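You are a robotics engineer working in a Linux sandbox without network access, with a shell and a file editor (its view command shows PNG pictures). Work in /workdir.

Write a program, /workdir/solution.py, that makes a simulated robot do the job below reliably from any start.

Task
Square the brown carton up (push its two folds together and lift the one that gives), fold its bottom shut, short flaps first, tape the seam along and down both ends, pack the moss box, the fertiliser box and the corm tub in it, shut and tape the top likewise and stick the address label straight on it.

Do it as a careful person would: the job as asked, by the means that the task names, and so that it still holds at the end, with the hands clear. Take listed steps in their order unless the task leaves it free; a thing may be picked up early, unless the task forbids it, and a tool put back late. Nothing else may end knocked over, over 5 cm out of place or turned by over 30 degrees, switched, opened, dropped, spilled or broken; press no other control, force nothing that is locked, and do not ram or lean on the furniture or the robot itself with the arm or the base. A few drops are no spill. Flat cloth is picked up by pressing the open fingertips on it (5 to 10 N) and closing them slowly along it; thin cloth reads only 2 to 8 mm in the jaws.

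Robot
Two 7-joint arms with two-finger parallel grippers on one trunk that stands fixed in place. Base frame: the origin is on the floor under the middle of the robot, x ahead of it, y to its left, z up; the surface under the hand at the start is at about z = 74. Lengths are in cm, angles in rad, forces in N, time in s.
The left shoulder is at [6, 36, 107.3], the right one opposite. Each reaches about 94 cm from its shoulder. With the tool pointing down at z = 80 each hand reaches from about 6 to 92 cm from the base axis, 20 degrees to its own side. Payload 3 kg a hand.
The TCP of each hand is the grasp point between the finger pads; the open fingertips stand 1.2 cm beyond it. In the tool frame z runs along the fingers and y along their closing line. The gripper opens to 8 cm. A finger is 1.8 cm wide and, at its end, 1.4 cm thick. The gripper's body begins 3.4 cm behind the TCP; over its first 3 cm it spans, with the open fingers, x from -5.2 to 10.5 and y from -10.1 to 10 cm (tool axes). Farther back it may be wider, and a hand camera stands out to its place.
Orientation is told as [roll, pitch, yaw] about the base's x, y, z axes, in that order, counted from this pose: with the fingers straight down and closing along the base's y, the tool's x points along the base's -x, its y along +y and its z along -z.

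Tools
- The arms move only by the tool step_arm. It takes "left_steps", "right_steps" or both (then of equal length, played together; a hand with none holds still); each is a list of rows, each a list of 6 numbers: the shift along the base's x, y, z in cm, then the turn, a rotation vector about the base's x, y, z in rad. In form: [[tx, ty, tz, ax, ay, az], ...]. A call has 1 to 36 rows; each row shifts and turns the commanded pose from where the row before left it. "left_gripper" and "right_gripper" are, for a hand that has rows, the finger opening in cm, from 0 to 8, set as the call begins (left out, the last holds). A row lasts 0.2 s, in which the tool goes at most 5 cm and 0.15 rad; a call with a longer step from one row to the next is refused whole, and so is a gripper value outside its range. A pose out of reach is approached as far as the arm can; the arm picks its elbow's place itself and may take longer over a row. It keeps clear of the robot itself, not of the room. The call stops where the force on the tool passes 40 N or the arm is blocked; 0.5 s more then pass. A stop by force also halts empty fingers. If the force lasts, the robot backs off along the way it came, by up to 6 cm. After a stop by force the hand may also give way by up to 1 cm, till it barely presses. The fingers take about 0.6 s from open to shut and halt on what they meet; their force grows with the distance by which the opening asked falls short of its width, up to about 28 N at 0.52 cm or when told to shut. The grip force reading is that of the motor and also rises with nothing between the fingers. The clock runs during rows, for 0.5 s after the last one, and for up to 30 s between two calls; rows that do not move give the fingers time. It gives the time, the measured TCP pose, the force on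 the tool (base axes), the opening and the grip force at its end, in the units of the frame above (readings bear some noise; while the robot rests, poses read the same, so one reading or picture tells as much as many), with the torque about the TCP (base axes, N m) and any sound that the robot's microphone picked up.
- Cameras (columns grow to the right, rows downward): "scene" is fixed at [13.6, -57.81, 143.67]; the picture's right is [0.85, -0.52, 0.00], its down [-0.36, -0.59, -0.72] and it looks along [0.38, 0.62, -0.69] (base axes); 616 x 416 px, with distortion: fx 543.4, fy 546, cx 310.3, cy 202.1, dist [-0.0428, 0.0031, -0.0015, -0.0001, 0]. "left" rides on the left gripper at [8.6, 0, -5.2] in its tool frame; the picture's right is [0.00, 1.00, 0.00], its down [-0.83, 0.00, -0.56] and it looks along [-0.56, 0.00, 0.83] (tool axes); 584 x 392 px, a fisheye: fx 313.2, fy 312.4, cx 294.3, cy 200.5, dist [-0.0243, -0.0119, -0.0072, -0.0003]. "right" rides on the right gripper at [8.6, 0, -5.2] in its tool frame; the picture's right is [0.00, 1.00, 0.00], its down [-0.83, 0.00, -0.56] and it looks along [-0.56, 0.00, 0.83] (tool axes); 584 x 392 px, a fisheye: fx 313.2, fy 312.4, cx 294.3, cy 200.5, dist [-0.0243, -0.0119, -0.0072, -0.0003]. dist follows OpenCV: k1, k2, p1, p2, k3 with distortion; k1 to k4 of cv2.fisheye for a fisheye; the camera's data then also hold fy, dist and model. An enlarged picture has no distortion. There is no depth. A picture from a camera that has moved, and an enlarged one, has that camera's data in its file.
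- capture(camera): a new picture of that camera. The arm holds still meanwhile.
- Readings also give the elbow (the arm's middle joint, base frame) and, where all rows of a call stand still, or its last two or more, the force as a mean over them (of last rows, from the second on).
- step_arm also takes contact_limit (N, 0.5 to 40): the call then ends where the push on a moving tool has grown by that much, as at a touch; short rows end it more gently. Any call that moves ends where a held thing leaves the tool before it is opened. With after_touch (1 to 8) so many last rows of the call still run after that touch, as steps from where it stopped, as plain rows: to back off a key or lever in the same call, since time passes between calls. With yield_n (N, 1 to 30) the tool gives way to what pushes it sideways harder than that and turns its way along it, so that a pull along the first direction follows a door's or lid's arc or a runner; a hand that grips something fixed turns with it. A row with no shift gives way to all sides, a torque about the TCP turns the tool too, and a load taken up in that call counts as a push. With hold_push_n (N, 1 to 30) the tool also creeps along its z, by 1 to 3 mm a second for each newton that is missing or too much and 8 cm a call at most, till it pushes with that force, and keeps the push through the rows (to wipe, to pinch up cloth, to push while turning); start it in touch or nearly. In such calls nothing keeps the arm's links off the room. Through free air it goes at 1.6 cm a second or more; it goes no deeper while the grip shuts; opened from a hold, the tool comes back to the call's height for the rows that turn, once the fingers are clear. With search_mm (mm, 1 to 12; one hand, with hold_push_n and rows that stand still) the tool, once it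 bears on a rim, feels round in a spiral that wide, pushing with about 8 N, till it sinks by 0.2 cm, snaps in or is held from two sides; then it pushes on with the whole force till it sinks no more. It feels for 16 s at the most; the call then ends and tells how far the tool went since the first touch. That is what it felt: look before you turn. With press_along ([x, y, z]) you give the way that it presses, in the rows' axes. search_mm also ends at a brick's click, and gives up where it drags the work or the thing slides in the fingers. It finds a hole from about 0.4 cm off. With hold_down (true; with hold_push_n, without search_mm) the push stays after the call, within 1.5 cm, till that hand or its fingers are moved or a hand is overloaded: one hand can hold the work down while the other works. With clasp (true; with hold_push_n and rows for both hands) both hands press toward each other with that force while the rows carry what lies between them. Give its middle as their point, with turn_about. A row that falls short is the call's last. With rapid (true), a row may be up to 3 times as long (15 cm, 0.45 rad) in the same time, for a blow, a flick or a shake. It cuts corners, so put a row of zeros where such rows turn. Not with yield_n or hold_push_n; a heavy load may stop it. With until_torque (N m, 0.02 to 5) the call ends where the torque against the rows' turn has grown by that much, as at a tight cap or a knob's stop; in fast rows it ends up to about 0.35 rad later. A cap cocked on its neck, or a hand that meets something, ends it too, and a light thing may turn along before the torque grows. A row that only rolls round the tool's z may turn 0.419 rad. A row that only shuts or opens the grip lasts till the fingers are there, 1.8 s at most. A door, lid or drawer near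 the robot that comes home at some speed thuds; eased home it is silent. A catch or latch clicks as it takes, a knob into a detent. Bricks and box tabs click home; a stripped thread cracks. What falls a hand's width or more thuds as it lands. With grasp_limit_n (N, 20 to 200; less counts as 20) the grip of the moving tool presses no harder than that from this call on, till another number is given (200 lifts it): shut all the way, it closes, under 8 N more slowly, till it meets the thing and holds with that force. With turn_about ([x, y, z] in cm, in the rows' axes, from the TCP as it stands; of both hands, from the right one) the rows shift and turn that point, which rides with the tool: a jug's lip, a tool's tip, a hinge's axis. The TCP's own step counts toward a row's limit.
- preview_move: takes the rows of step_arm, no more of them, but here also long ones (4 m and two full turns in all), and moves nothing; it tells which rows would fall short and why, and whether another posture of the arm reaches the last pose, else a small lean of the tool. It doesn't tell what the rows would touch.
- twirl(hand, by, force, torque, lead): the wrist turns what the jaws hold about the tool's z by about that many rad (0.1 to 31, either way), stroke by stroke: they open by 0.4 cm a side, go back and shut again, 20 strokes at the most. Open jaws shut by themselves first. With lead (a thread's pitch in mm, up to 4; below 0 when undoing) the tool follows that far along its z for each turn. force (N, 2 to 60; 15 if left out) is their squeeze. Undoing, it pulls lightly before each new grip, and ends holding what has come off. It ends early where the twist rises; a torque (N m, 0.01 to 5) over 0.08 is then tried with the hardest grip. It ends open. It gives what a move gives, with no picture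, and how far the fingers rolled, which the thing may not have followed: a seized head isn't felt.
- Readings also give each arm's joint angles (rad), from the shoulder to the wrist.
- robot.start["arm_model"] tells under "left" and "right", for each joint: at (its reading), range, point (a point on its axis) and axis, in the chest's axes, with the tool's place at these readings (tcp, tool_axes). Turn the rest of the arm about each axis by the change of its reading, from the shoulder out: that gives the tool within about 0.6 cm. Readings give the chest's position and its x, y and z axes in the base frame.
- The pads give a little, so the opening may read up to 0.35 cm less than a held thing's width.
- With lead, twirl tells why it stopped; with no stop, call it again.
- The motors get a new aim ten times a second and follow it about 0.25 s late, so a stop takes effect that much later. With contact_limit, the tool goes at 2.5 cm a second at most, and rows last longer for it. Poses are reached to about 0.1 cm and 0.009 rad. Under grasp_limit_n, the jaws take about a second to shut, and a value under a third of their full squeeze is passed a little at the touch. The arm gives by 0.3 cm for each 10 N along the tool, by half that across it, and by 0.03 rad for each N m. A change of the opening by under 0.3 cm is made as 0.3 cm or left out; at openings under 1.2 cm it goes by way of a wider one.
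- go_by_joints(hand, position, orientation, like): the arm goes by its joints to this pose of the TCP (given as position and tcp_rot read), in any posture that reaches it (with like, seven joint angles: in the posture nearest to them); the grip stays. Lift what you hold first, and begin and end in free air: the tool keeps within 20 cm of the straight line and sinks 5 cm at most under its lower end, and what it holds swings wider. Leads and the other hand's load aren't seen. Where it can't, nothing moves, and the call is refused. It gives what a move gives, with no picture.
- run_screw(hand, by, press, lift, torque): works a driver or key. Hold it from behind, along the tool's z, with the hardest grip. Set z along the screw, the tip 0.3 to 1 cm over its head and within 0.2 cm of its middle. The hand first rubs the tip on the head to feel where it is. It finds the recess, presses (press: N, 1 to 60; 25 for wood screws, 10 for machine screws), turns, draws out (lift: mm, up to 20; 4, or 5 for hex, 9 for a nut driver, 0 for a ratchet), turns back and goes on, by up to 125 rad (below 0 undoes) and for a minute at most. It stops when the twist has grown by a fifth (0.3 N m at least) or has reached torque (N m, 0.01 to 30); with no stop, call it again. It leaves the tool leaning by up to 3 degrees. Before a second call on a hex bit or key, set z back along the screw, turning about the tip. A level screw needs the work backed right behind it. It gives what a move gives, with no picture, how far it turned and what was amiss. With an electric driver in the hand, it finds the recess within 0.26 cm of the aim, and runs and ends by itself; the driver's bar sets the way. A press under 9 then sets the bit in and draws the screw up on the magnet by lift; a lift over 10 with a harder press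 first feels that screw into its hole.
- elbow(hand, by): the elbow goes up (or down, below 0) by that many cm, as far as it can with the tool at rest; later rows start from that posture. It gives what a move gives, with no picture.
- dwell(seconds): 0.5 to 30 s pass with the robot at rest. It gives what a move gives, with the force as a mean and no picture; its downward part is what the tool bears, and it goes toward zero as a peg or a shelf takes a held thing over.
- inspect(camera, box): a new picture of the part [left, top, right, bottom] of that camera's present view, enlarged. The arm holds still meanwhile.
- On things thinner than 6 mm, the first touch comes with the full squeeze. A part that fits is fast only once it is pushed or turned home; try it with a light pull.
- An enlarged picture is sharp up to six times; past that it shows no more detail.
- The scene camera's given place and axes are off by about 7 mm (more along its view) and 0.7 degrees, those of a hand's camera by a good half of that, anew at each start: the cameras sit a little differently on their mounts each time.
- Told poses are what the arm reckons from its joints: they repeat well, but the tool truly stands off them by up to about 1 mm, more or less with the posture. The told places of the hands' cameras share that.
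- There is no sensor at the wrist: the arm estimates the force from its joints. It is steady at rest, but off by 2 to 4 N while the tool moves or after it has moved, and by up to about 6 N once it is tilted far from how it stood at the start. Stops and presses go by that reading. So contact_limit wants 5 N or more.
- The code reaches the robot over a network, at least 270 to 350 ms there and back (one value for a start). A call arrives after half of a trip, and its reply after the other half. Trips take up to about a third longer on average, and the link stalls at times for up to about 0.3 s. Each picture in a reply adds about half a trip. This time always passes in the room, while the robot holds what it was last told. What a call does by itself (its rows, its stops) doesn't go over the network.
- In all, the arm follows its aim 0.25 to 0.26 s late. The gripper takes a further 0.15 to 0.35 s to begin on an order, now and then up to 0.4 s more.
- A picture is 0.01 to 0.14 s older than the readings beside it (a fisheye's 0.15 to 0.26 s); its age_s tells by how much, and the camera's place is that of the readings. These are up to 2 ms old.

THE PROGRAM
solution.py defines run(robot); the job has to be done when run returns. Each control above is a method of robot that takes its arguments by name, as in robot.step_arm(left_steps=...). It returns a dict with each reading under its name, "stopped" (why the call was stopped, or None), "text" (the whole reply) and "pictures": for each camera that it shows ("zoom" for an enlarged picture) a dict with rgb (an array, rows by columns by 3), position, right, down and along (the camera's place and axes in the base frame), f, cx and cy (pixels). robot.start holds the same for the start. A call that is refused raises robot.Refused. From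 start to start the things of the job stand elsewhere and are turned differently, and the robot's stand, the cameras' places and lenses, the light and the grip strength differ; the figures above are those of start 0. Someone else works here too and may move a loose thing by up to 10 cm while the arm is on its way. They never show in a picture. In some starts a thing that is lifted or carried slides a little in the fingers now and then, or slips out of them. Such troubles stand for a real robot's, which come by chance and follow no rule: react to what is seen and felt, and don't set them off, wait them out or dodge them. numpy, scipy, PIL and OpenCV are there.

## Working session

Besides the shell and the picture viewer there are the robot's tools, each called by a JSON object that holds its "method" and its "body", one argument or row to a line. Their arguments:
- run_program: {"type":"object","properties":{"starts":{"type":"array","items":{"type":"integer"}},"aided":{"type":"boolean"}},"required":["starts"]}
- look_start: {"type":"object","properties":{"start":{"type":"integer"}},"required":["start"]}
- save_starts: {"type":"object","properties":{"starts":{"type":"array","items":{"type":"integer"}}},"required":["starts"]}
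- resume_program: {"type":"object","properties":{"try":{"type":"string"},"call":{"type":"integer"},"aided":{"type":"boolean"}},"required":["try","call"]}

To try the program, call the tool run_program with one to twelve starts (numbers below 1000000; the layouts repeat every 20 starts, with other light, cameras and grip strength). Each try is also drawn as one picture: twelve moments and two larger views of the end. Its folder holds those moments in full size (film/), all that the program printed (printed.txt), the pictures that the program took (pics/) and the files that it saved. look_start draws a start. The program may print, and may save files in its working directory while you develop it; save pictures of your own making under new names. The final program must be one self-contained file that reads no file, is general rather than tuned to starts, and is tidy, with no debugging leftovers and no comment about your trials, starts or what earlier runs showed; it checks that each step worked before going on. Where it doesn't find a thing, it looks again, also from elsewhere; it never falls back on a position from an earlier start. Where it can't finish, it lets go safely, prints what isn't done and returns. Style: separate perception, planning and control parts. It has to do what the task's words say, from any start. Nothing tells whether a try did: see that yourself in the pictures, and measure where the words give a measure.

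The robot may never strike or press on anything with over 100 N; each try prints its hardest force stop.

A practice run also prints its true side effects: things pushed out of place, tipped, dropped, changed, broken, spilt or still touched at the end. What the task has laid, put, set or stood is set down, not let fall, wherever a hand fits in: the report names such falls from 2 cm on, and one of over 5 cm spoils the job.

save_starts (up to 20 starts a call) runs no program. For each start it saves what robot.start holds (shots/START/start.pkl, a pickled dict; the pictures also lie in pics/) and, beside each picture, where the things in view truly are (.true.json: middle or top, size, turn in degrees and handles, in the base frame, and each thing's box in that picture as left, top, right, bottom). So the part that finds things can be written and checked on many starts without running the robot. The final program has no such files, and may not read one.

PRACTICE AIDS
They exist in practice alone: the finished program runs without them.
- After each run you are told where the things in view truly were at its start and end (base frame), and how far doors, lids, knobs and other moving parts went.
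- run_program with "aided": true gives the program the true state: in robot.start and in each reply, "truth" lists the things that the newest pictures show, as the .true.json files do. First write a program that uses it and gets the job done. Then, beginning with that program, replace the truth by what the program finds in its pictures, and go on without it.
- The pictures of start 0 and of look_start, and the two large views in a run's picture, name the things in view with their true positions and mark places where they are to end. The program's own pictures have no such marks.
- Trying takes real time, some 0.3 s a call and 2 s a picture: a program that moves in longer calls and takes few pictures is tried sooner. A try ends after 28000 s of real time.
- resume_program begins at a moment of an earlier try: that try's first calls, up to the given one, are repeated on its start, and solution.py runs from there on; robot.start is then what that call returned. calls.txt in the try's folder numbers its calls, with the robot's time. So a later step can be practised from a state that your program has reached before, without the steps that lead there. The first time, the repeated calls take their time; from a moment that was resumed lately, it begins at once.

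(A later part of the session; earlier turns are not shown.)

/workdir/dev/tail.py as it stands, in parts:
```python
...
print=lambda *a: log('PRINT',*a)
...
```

```bash
cd /workdir; for s in 2 3; do ./lg 073_start$s | grep -E "_tape|tape:" | cut -c1-110; done; cat /tmp/t2.py; sed -n '/^def warmth/,$p' src/22_things.py | head -50
```

```text
  #172 start_tape:409 R(47.3 -1.0 104.8) F(-1 0 -2) o2.18
  #173 anchor_tape:396 R(47.2 -2.7 104.8) F(-1 1 -3) o2.18
  #174 anchor_tape:398 R(47.2 -4.2 107.3) F(-0 5 -4) o2.25 rip, rip
  #175 start_tape:412 R(47.3 -6.3 109.7) F(0 3 10) o2.18 rip, rip
  #176 start_tape:419 R(47.2 -8.8 109.7) F(-1 2 9) o2.18 rip
  #177 end_tape:424 L(49.0 -19.6 93.2) F(-1 2 1) o8.00
  #178 end_tape:425 L(37.8 -6.8 97.3) F(0 1 1) o8.00 rip
  #182 end_tape:427 R(47.6 -23.6 109.7) F(-0 2 10) o2.18 rip, rip, rip, rip
  #183 end_tape:428 L(47.2 -7.2 93.4) F(-0 0 1) o6.99
  #184 end_tape:429 L(47.4 -7.2 91.2) F(-1 -1 16) o6.99
  #185 end_tape:430 R(47.5 -33.6 107.5) F(-0 0 -1) o2.18
  #186 end_tape:430 R(47.6 -41.3 100.8) F(-1 1 -3) o2.18
  #187 end_tape:430 R(47.5 -42.4 99.1) F(0 1 -3) o2.18
  #188 end_tape:431 R(47.5 -42.1 94.6) F(0 -2 -2) o2.18
  #189 end_tape:434 R(47.5 -39.7 98.5) F(0 0 -3) o2.18
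  #190 end_tape:434 R(47.5 -37.1 100.6) F(0 1 -4) o2.18
  #191 end_tape:434 R(47.4 -35.2 101.8) F(-0 1 -3) o2.18
  #192 end_tape:434 R(47.4 -33.7 102.5) F(-1 -2 -2) o2.18 snap
  #193 end_tape:437 R(47.4 -36.8 113.9) F(-1 2 -4) o2.18
  #194 end_tape:438 L(47.1 1.3 101.3) F(0 1 0) o6.99
  #170 start_tape:409 R(49.9 -3.8 104.8) F(-1 -3 -4) o2.20
  #171 anchor_tape:396 R(50.0 -5.5 104.8) F(-2 -1 -6) o2.20
  #172 anchor_tape:398 R(49.9 -7.1 107.4) F(-2 2 -6) o2.27 rip
  #173 start_tape:412 R(50.0 -9.1 109.6) F(-2 -1 4) o2.20 rip
  #174 start_tape:419 R(49.9 -11.6 109.7) F(-1 -1 4) o2.20 rip
  #175 end_tape:424 L(51.6 -22.9 93.3) F(-4 -1 -1) o8.01
  #176 end_tape:425 L(40.6 -9.9 97.3) F(-2 -4 1) o8.01
  #182 end_tape:427 R(50.0 -26.4 109.7) F(-2 0 4) o2.20 rip, rip, rip, rip, rip
  #183 end_tape:428 L(50.0 -9.9 93.4) F(-2 -1 2) o7.00
  #184 end_tape:429 L(50.1 -10.0 91.3) F(-1 -4 17) o7.00
  #185 end_tape:430 R(49.9 -36.4 107.4) F(-2 -2 -4) o2.20
  #186 end_tape:430 R(49.9 -44.2 100.8) F(-1 -5 -4) o2.20
  #187 end_tape:430 R(49.9 -45.3 99.1) F(-1 -3 -5) o2.20
  #188 end_tape:431 R(49.8 -45.0 94.6) F(-2 -6 -4) o2.24 rip
  #189 end_tape:434 R(49.9 -42.4 98.4) F(-1 -3 -6) o2.24
  #190 end_tape:434 R(49.9 -40.0 100.5) F(-1 -3 -7) o2.24
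  #191 end_tape:434 R(49.9 -38.0 101.8) F(-1 -4 -6) o2.24
  #192 end_tape:434 R(49.9 -36.6 102.5) F(-1 -4 -5) o2.24
  #193 end_tape:434 R(49.9 -35.4 102.9) F(-2 -4 -5) o2.24
  #194 end_tape:434 R(49.9 -34.1 103.3) F(-1 -7 -1) o2.24 snap
  #195 end_tape:437 R(49.9 -39.6 113.8) F(-2 -3 -7) o2.24
  #196 end_tape:438 L(50.0 -1.5 101.4) F(-2 -2 1) o7.00
exec(open('/workdir/dev/lib.py').read())
R=Run(sys.argv[1]); f=[f for f in R.fits if f['guesses'][0][0]=='Carton'][int(sys.argv[2])]
vs=[R.view(n) for n in f['ns']]; g=Carton(**f['guesses'][0][1]); c=find_carton(vs,[g])
ims=[]
for v in vs:
    W=Window(v,'card',c.middle,15,0.075); off=np.arange(-W.half,W.half+1)/W.focal
    pts=W.place+level_grid(off,off,1.0).transpose(1,0,2)@W.axes.T
    ims.append(v.sample(v.shot.picture['rgb'],pts)[40:-40])
tile(ims,2)
def warmth(views, points, normal):
    """The median warmth of a patch of a face, in the view that sees it most squarely; None if none does."""
    for view in sorted(views, key=lambda view: -unit(view.place - points[0, 0]) @ normal):
        seen = view.sample(view.free, points) > 0.9
        if unit(view.place - points[0, 0]) @ normal > 0.15 and seen.mean() > 0.5:
            return float(np.median(view.sample(view.tints, points)[..., 0][seen]))
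    return None


def untaped_parts(carton, views):
    """Where the shut upper end lacks its tape, which is more orange than the card beside it."""
    top, width = carton.middle + 4.8 * Z, 0.8 * carton.side
    spots = [("the seam", top + along * carton.along, carton.along, Z) for along in (-8, -4, 0, 4, 8)]
    spots += [("the %s end" % hand, top - Carton.LONG * inward - 2.5 * Z, 0.4 * Z, -inward)
              for hand, inward in zip(HANDS, inwards(carton))]
    bare = set()
    for name, centre, length, normal in spots:
        tape, card = [warmth(views, patch(centre + side * carton.side, length, width), normal) for side in (0, 4.8)]
        if None not in (tape, card) and tape < card + 0.08:
            bare.add(name)
    return sorted(bare)


@dataclass
class Bench:
    """The table's outline and what stands round the work place."""
    outline: np.ndarray
    surroundings: list

    def inside(self, points):
        """How far points (..., 2 or 3) lie within the table's edge."""
        edges = np.roll(self.outline, -1, axis=0) - self.outline
        inward = np.c_[-edges[:, 1], edges[:, 0]] / np.linalg.norm(edges, axis=1)[:, None]
        return (points[..., :2] @ inward.T - (self.outline * inward).sum(axis=1)).min(axis=-1)


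def find_bench(views, gun, feeder):
    """Maps the bare table, the foot of the leaflet behind the work place and the things right of the gun."""
    xs, ys = np.arange(15.0, 100, 0.5), np.arange(-85.0, 50, 0.5)
    grid = level_grid(xs, ys, TABLE)
    votes = sum((view.sample(view.evidence("table"), grid) > 0).astype(int) for view in views)
    bare = (votes >= 2) | (colour_map(views, "table", grid) > -0.2) & (votes > 0)
    bare = cv2.morphologyEx(bare.astype(np.uint8), cv2.MORPH_OPEN, np.ones((5, 5), np.uint8))
    _, labels, stats, _ = cv2.connectedComponentsWithStats(bare)
    large = np.flatnonzero(stats[1:, cv2.CC_STAT_AREA] > 0.05 * stats[1:, cv2.CC_STAT_AREA].max()) + 1
    outline = cv2.convexHull(grid[np.isin(labels, large)][:, :2].astype(np.float32))[:, 0].astype(float)

    paper = cv2.blur(colour_map(views, "paper", grid), (3, 3)) > 0
    paper[xs < gun.x + 8] = False
    columns = np.flatnonzero((ys > gun.y + 15) & (ys < feeder.y - 12) & paper.any(axis=0))
```

```bash
cd /workdir; python3 /tmp/t2.py 073_start3 -1; cp /tmp/a.png /tmp/b1.png; python3 /tmp/t2.py 073_start2 -1; cp /tmp/a.png /tmp/b2.png; python3 -c "
import cv2,numpy as np
a,b=cv2.imread('/tmp/b1.png'),cv2.imread('/tmp/b2.png'); print(a.shape,b.shape)
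cv2.imwrite('/tmp/a.png',cv2.resize(np.hstack([a,b]),None,fx=.8,fy=.8,interpolation=cv2.INTER_AREA))"
```

```text
(642, 802, 3) (642, 802, 3)
```

View /tmp/a.png

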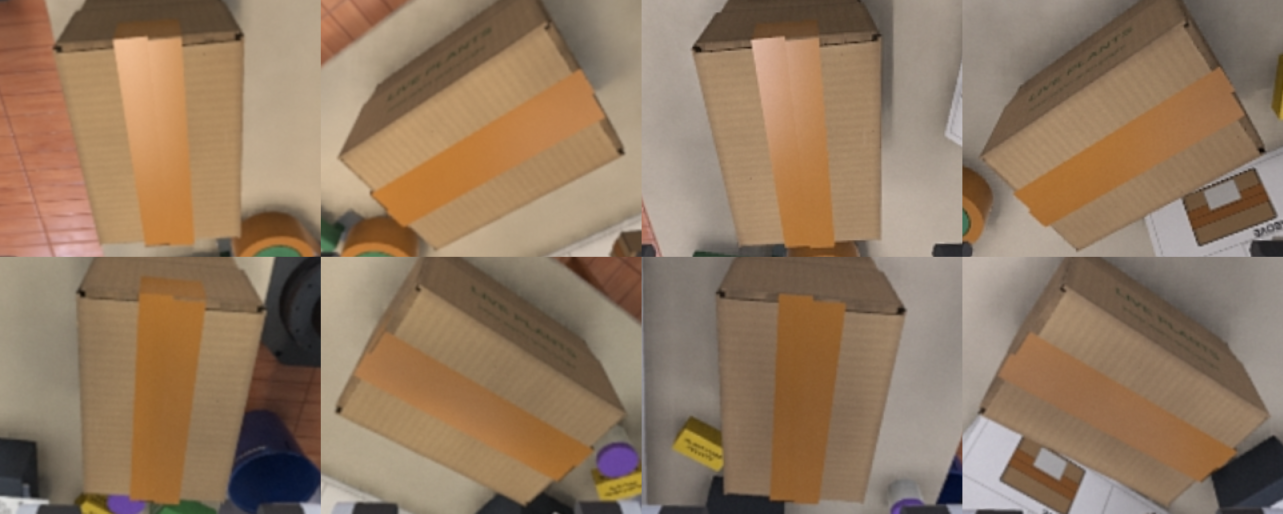

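```bash
cd /workdir; sed -n '1,/^def warmth/p' src/22_things.py; sed -n '/^@dataclass/,$p' src/22_things.py | sed -n '/^class World/,$p'
```

```text
# ======================================================================================
# Perception: the things
# ======================================================================================

class Window:
    """An undistorted close-up of one view round a point, in which outlines are tried against a colour."""

    def __init__(self, view, colour, centre, reach, cell):
        self.place, self.cell = view.place, cell
        self.axes = axes_zy(centre - view.place, view.axes[:, 1])
        self.focal = np.linalg.norm(centre - view.place) / cell
        self.half = int(reach / cell)
        offsets = np.arange(-self.half, self.half + 1) / self.focal
        points = self.place + level_grid(offsets, offsets, 1.0).transpose(1, 0, 2) @ self.axes.T
        self.evidence = view.sample(view.evidence(colour), points)
        self.free = view.sample(view.free, points)

    def draw(self, solids):
        mask = np.zeros(self.evidence.shape, np.uint8)
        for corners in solids:
            rays = (corners - self.place) @ self.axes
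            pixels = rays[:, :2] / np.maximum(rays[:, 2:], 1.0) * self.focal + self.half
            cv2.fillConvexPoly(mask, cv2.convexHull((pixels * 16).astype(np.int32)), 1, shift=4)
        return mask

    def score(self, solids):
        mask = self.draw(solids)
        return cv2.mean(self.evidence, mask)[0] * cv2.countNonZero(mask) * self.cell ** 2

    def tally(self, solids):
        """Seen and rightly coloured area inside the outline, and the same for a band round it."""
        mask = self.draw(solids)
        band = cv2.dilate(mask, np.ones((3, 3), np.uint8), iterations=int(1.0 / self.cell)) > mask
        return vec(*[(layer * region).sum() for region in (mask, band) for layer in (self.free, self.evidence > 0)],
                   mask.sum())


def climb(score, start, steps, rounds):
    """Pattern search for the highest score; the steps are halved so many times."""
    def explore(point, value, size):
        for change in np.diag(size)[size > 0]:
            for trial in (point + change, point - change):
                result = score(trial)
                if result > value:
                    point, value = trial, result
                    break
        return point, value

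    best, top = np.array(start, float), score(np.array(start, float))
    for size in [np.array(steps, float) / 2 ** k for k in range(rounds)]:
        point, value = explore(best, top, size)
        while value > top + 1e-3:
            best, top, leap = point, value, 2 * point - best
            point, value = explore(leap, score(leap), size)
            if value <= top + 1e-3:
                point, value = explore(best, top, size)
    return best, top


def fit_outline(views, colour, guesses, reach, cover=0.7, whole=0.4):
    """The thing, adjusted from the best guess so that its outline matches the colour; None if none does."""
    def windows(thing, cell):
        centre = np.vstack(thing.solids()).mean(axis=0)
        return [Window(view, colour, centre, reach, cell) for view in views]

    def refine(guess, start, frames, scale, rounds):
        def score(values):
            solids = guess.moved(values).solids()
            return sum(frame.score(solids) for frame in frames) - guess.oddness(values)
        return (*climb(score, start, scale * guess.steps(), rounds), guess)

    if not views:
        return None
    rough = [refine(guess, guess.values(), windows(guess, reach / 60), 1.0, 2) for guess in guesses]
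    values, _, guess = max(rough, key=lambda result: result[1])
    frames = windows(guess.moved(values), reach / 220)
    thing = guess.moved(refine(guess, values, frames, 0.5, 5)[0])
    seen, right, band, spilt, area = sum(frame.tally(thing.solids()) for frame in frames)
    return thing if seen > whole * area and right > cover * seen and spilt < 0.3 * band else None


def colour_spots(views, colour, z, size, near=None, within=40.0, count=2):
    """Middles (x, y) of the strongest patches of a colour at that height."""
    near = vec(55.0, -10.0) if near is None else near[:2]
    offsets = np.arange(-within - size, within + size, 0.5)
    xs, ys = near[0] + offsets, near[1] + offsets
    strength = cv2.GaussianBlur(colour_map(views, colour, level_grid(xs, ys, z)), (0, 0), size / 1.5)
    strength[np.maximum.outer(np.abs(offsets), np.abs(offsets)) > within] = -9
    spots = []
    for _ in range(count):
        i, j = np.unravel_index(strength.argmax(), strength.shape)
        if strength[i, j] > -0.5:
            spots.append((xs[i], ys[j]))
        strength[np.hypot.outer(xs - xs[i], ys - ys[j]) < 1.5 * size] = -9
    return spots


def disc(centre, radius, axes=np.eye(3)):
    angles = np.arange(24) * math.pi / 12
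    return centre + radius * np.c_[np.cos(angles), np.sin(angles)] @ axes[:, :2].T


@dataclass
class Thing:
    """Something that rests on the table at (x, y) with its first axis heading along yaw."""
    x: float
    y: float
    yaw: float

    @property
    def along(self):
        return heading(self.yaw)

    @property
    def side(self):
        return heading(self.yaw + 90)

    def at(self, along, side, z):
        return vec(self.x, self.y, z) + along * self.along + side * self.side

    def values(self):
        return vec(self.x, self.y, self.yaw)

    def steps(self):
        return vec(1.0, 1.0, 6.0)

    def moved(self, values):
        return replace(self, x=values[0], y=values[1], yaw=values[2])

    def oddness(self, values):
        """How much a fit to these values is marked down, in square cm of outline."""
        return 0.0

    def near(self, thing, distance, angle):
        return math.hypot(self.x - thing.x, self.y - thing.y) < distance and abs(wrap(self.yaw - thing.yaw)) < angle

    def solids(self):
        """Convex sets of points whose outline has the thing's colour."""
        return [box.corners() for box in self.boxes()]

    def boxes(self):
        raise NotImplementedError


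class FlatCarton(Thing):
    """The collapsed carton; its first axis runs from the left fold to the right one."""
    LENGTH, WIDTH = 33.2, 22.1

    def boxes(self):
        return [upright_box(self.x, self.y, self.yaw, self.LENGTH, self.WIDTH, 0.9)]


OPEN, SHUT = (0, 0, 0, 0), (90, 90, 90, 90)


@dataclass
class Carton(Thing):
    """The opened carton, its first axis along the long walls.

    It lies on a long wall, stands on its flaps or stands on its shut end. For each end (the upper
    or near one first) it has the angles of the left, right, near and far flap: 0 is open, 90 shut.
    """
    stance: str = "lying"
    flaps: tuple = (OPEN, OPEN)
    skew: float = 0.0
    LONG, SHORT, HIGH, FLAP = 10.35, 6.85, 4.55, 6.5
    MIDDLE = {"lying": 80.85, "on flaps": 85.1, "upright": 78.7}

    @property
    def middle(self):
        return self.at(0, 0, self.MIDDLE[self.stance])

    def values(self):
        return vec(self.x, self.y, self.yaw, self.skew, *self.flaps[0])

    def steps(self):
        return vec(1.0, 1.0, 5.0, 4.0 * (self.stance != "upright"), *[12.0 * (a < 85) for a in self.flaps[0]])

    def moved(self, values):
        return replace(super().moved(values), skew=values[3], flaps=(tuple(values[4:]), self.flaps[1]))

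    def oddness(self, values):
        return 0.015 * float(((values[4:] - self.flaps[0]) ** 2).sum())

    def _panels(self):
        """The body's corners, then each open flap's, as (along, across, towards the first end)."""
        panels = [CORNERS * [self.LONG, self.SHORT, self.HIGH]]
        for end, angles in zip((1, -1), self.flaps):
            for (axis, sign), angle in zip(((0, -1), (0, 1), (1, -1), (1, 1)), angles):
                if angle < 85:
                    out, width = (self.LONG, self.SHORT - 0.5) if axis == 0 else (self.SHORT, self.LONG - 0.3)
                    hinge = self.HIGH - 0.35 * (axis == 0)
                    panel = np.array([[sign * (out - r * sin(angle)), w, end * (hinge + r * cos(angle))]
                                      for r in (0, self.FLAP) for w in (-width, width)])
                    panels.append(panel[:, [axis, 1 - axis, 2]])
        return panels

    def solids(self):
        second, third = (Z, -self.side) if self.stance == "lying" else (self.side, Z)
        axes = np.array([self.along, cos(self.skew) * second + sin(self.skew) * self.along, third])
        return [self.middle + panel @ axes for panel in self._panels()]

    def boxes(self):
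        frame, boxes = yawed(self.yaw), []
        for corners in self.solids():
            local = corners @ frame
            low, high = local.min(axis=0), local.max(axis=0)
            boxes.append(Box(frame @ (low + high) / 2, frame, (high - low) / 2))
        return boxes


class Gun(Thing):
    """The tape gun lying on its side, its first axis from the handle to the nose."""
    HUB = (3.72, 0.92)

    def solids(self):
        handle = upright_box(*self.at(-8.7, -1.72, 0)[:2], self.yaw, 12.4, 2.1, 2.9, floor=75.45)
        return [handle.corners(), disc(self.at(*self.HUB, 79.4), 3.65)]

    def boxes(self):
        parts = [(-8.7, -1.7, 12.8, 2.2, 4.5), (*self.HUB, 10.8, 4.6, 5.6), (*self.HUB, 4.6, 10.8, 5.6),
                 (*self.HUB, 8.4, 8.4, 5.8), (11.5, -4.0, 8.2, 4.4, 5.5)]
        return [upright_box(*self.at(u, v, 0)[:2], self.yaw, *size) for u, v, *size in parts]


class Feeder(Thing):
    """The label feeder, its first axis from the peel bar to the back."""

    def solids(self):
        return [self.boxes()[0].corners()]

    def boxes(self):
        label = self.label()
        return [upright_box(self.x, self.y, self.yaw, 11.8, 12.0, 7.5),
                upright_box(label.x, label.y, self.yaw, Label.LENGTH, Label.WIDTH, 7.5)]

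    def label(self):
        """Where it offers its label."""
        return Label(*self.at(-3.95, 0, 0)[:2], self.yaw)


@dataclass
class Label(Thing):
    """The flat label, its first axis along its length."""
    z: float = 81.5
    LENGTH, WIDTH = 8.6, 5.6

    def boxes(self):
        return [upright_box(self.x, self.y, self.yaw, self.LENGTH, self.WIDTH, 0.0, floor=self.z)]


@dataclass
class Article(Thing):
    """One of the goods; size is its length, width and height as it rests on the given floor."""
    name: str = ""
    size: tuple = ()
    floor: float = TABLE

    @property
    def top(self):
        return self.floor + self.size[2]

    @property
    def round(self):
        return self.name == "corm tub" and self.size[2] > self.size[0]

    def steps(self):
        return vec(0.6, 0.6, 0.0 if self.round else 10.0)

    def boxes(self):
        return [upright_box(self.x, self.y, self.yaw, *self.size, floor=self.floor)]

    def solids(self):
        if self.name != "corm tub":
            return super().solids()
        if self.round:
            return [np.vstack([disc(self.at(0, 0, self.top - d), 2.55) for d in (0, 1.1)])]
        axes = np.column_stack([self.side, Z])
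        return [np.vstack([disc(self.at(2.6 - d, 0, self.floor + 2.55), 2.55, axes) for d in (0, 1.1)])]


# Colour and the ways of resting (the usual one first) of the goods, in the order of packing.
GOODS = {
    "moss box": ("green", [(9.5, 4.5, 4.0), (9.5, 4.0, 4.5), (4.5, 4.0, 9.5)]),
    "fertiliser box": ("yellow", [(7.0, 4.0, 3.0), (7.0, 3.0, 4.0), (4.0, 3.0, 7.0)]),
    "corm tub": ("purple", [(5.1, 5.1, 5.15), (5.15, 5.1, 5.1)]),
}


def best_views(views, point, count=3):
    """The views that show the point most centrally and from nearest by."""
    def badness(view):
        ray = (point - view.place) @ view.axes
        around = point + 4 * level_grid(vec(-1, 0, 1), vec(-1, 0, 1), 0.0)
        return np.linalg.norm(ray) ** 2 / max(ray[2], 1.0) + 60 * (1 - view.sample(view.free, around).mean())
    return sorted(views, key=badness)[:count]


def find_thing(views, colour, z, size, guesses_at, reach, cover=0.7, **where):
    """Tries the guesses at each patch of the colour in turn."""
    for x, y in colour_spots(views, colour, z, size, **where):
        found = fit_outline(best_views(views, vec(x, y, z)), colour, guesses_at(x, y), reach, cover)
        if found:
            return found
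    return None


def find_flat_carton(views):
    flat = find_thing(views, "card", TABLE + 0.7, 16, lambda x, y: [
        FlatCarton(x, y, yaw) for yaw in range(-150, 0, 45)], 28, within=25.0)
    return flat and replace(flat, yaw=wrap(flat.yaw + 80, 180) - 80)


def find_gun(views, near=None):
    """The roll with its green hub marks the gun; the handle then gives its heading."""
    where = dict(near=vec(58, -45), within=25.0) if near is None else dict(near=near.at(*Gun.HUB, 0), within=16.0)
    for x, y in colour_spots(views, "green", 79.4, 6, count=4, **where):
        if colour_map(views, "card", disc(vec(x, y, 79.2), 4.7)[None]).mean() > -0.2:
            guesses = [Gun(*Gun(x, y, yaw).at(*-vec(*Gun.HUB), 0)[:2], yaw) for yaw in range(-180, 180, 15)]
            found = fit_outline(best_views(views, vec(x - 5, y, 78)), "green", guesses, 20)
            if found:
                return replace(found, yaw=wrap(found.yaw))
    return None


def find_feeder(views):
    feeder = find_thing(views, "dark", TABLE + 5, 10, lambda x, y: [Feeder(x, y, yaw) for yaw in (-15, 15)], 14,
                        cover=0.55, near=vec(65, 12), within=20.0, count=3)
    return feeder and replace(feeder, yaw=wrap(feeder.yaw, 90))


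def find_article(views, name, floor=TABLE, any_way=False, **where):
    colour, sizes = GOODS[name]

    def guesses(x, y):
        ways = [Article(x, y, 0.0, name, size, floor) for size in (sizes if any_way else sizes[:1])]
        return [replace(way, yaw=yaw) for way in ways
                for yaw in ([0] if way.round else range(0, 360 if name == "corm tub" else 180, 45))]
    return find_thing(views, colour, floor + sizes[0][2] - 0.7, 4, guesses, 9, count=4, **where)


def find_carton(views, guesses):
    return fit_outline(views, "card", guesses, 27)


def find_label(views, guess):
    return fit_outline(views, "bright", [guess], 8, cover=0.55)


def coloured_share(views, colour, points):
    """The share of a grid of points at which the views show the colour."""
    return float((colour_map(views, colour, points) > 0).mean())


def patch(centre, first, second):
    """A grid of points that reaches from the centre by the two vectors, either way."""
    steps = np.linspace(-1, 1, 21)
    return centre + steps[:, None, None] * first + steps[None, :, None] * second


def warmth(views, points, normal):
class World:
    """What is known to be on the bench; what is held or packed is left out."""
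    bench: Bench
    gun: Gun
    feeder: Feeder
    carton: Thing
    goods: dict

    def fixed_boxes(self):
        return self.bench.surroundings + self.feeder.boxes()

    def boxes(self, without=None):
        things = [self.gun, self.carton, *self.goods.values()]
        return self.fixed_boxes() + [box for thing in things if thing and thing is not without for box in thing.boxes()]


def find_world(views):
    """Everything that the job needs."""
    gun, feeder = find_gun(views), find_feeder(views)
    goods = {name: find_article(views, name, near=vec(45, 10), within=25.0) for name in GOODS}
    found = {"tape gun": gun, "label feeder": feeder, "carton": find_flat_carton(views), **goods,
             "bench": gun and feeder and find_bench(views, gun, feeder)}
    for name, thing in found.items():
        if thing is None:
            raise Trouble("the %s was not found" % name)
    return World(found["bench"], gun, feeder, found["carton"], goods)
```

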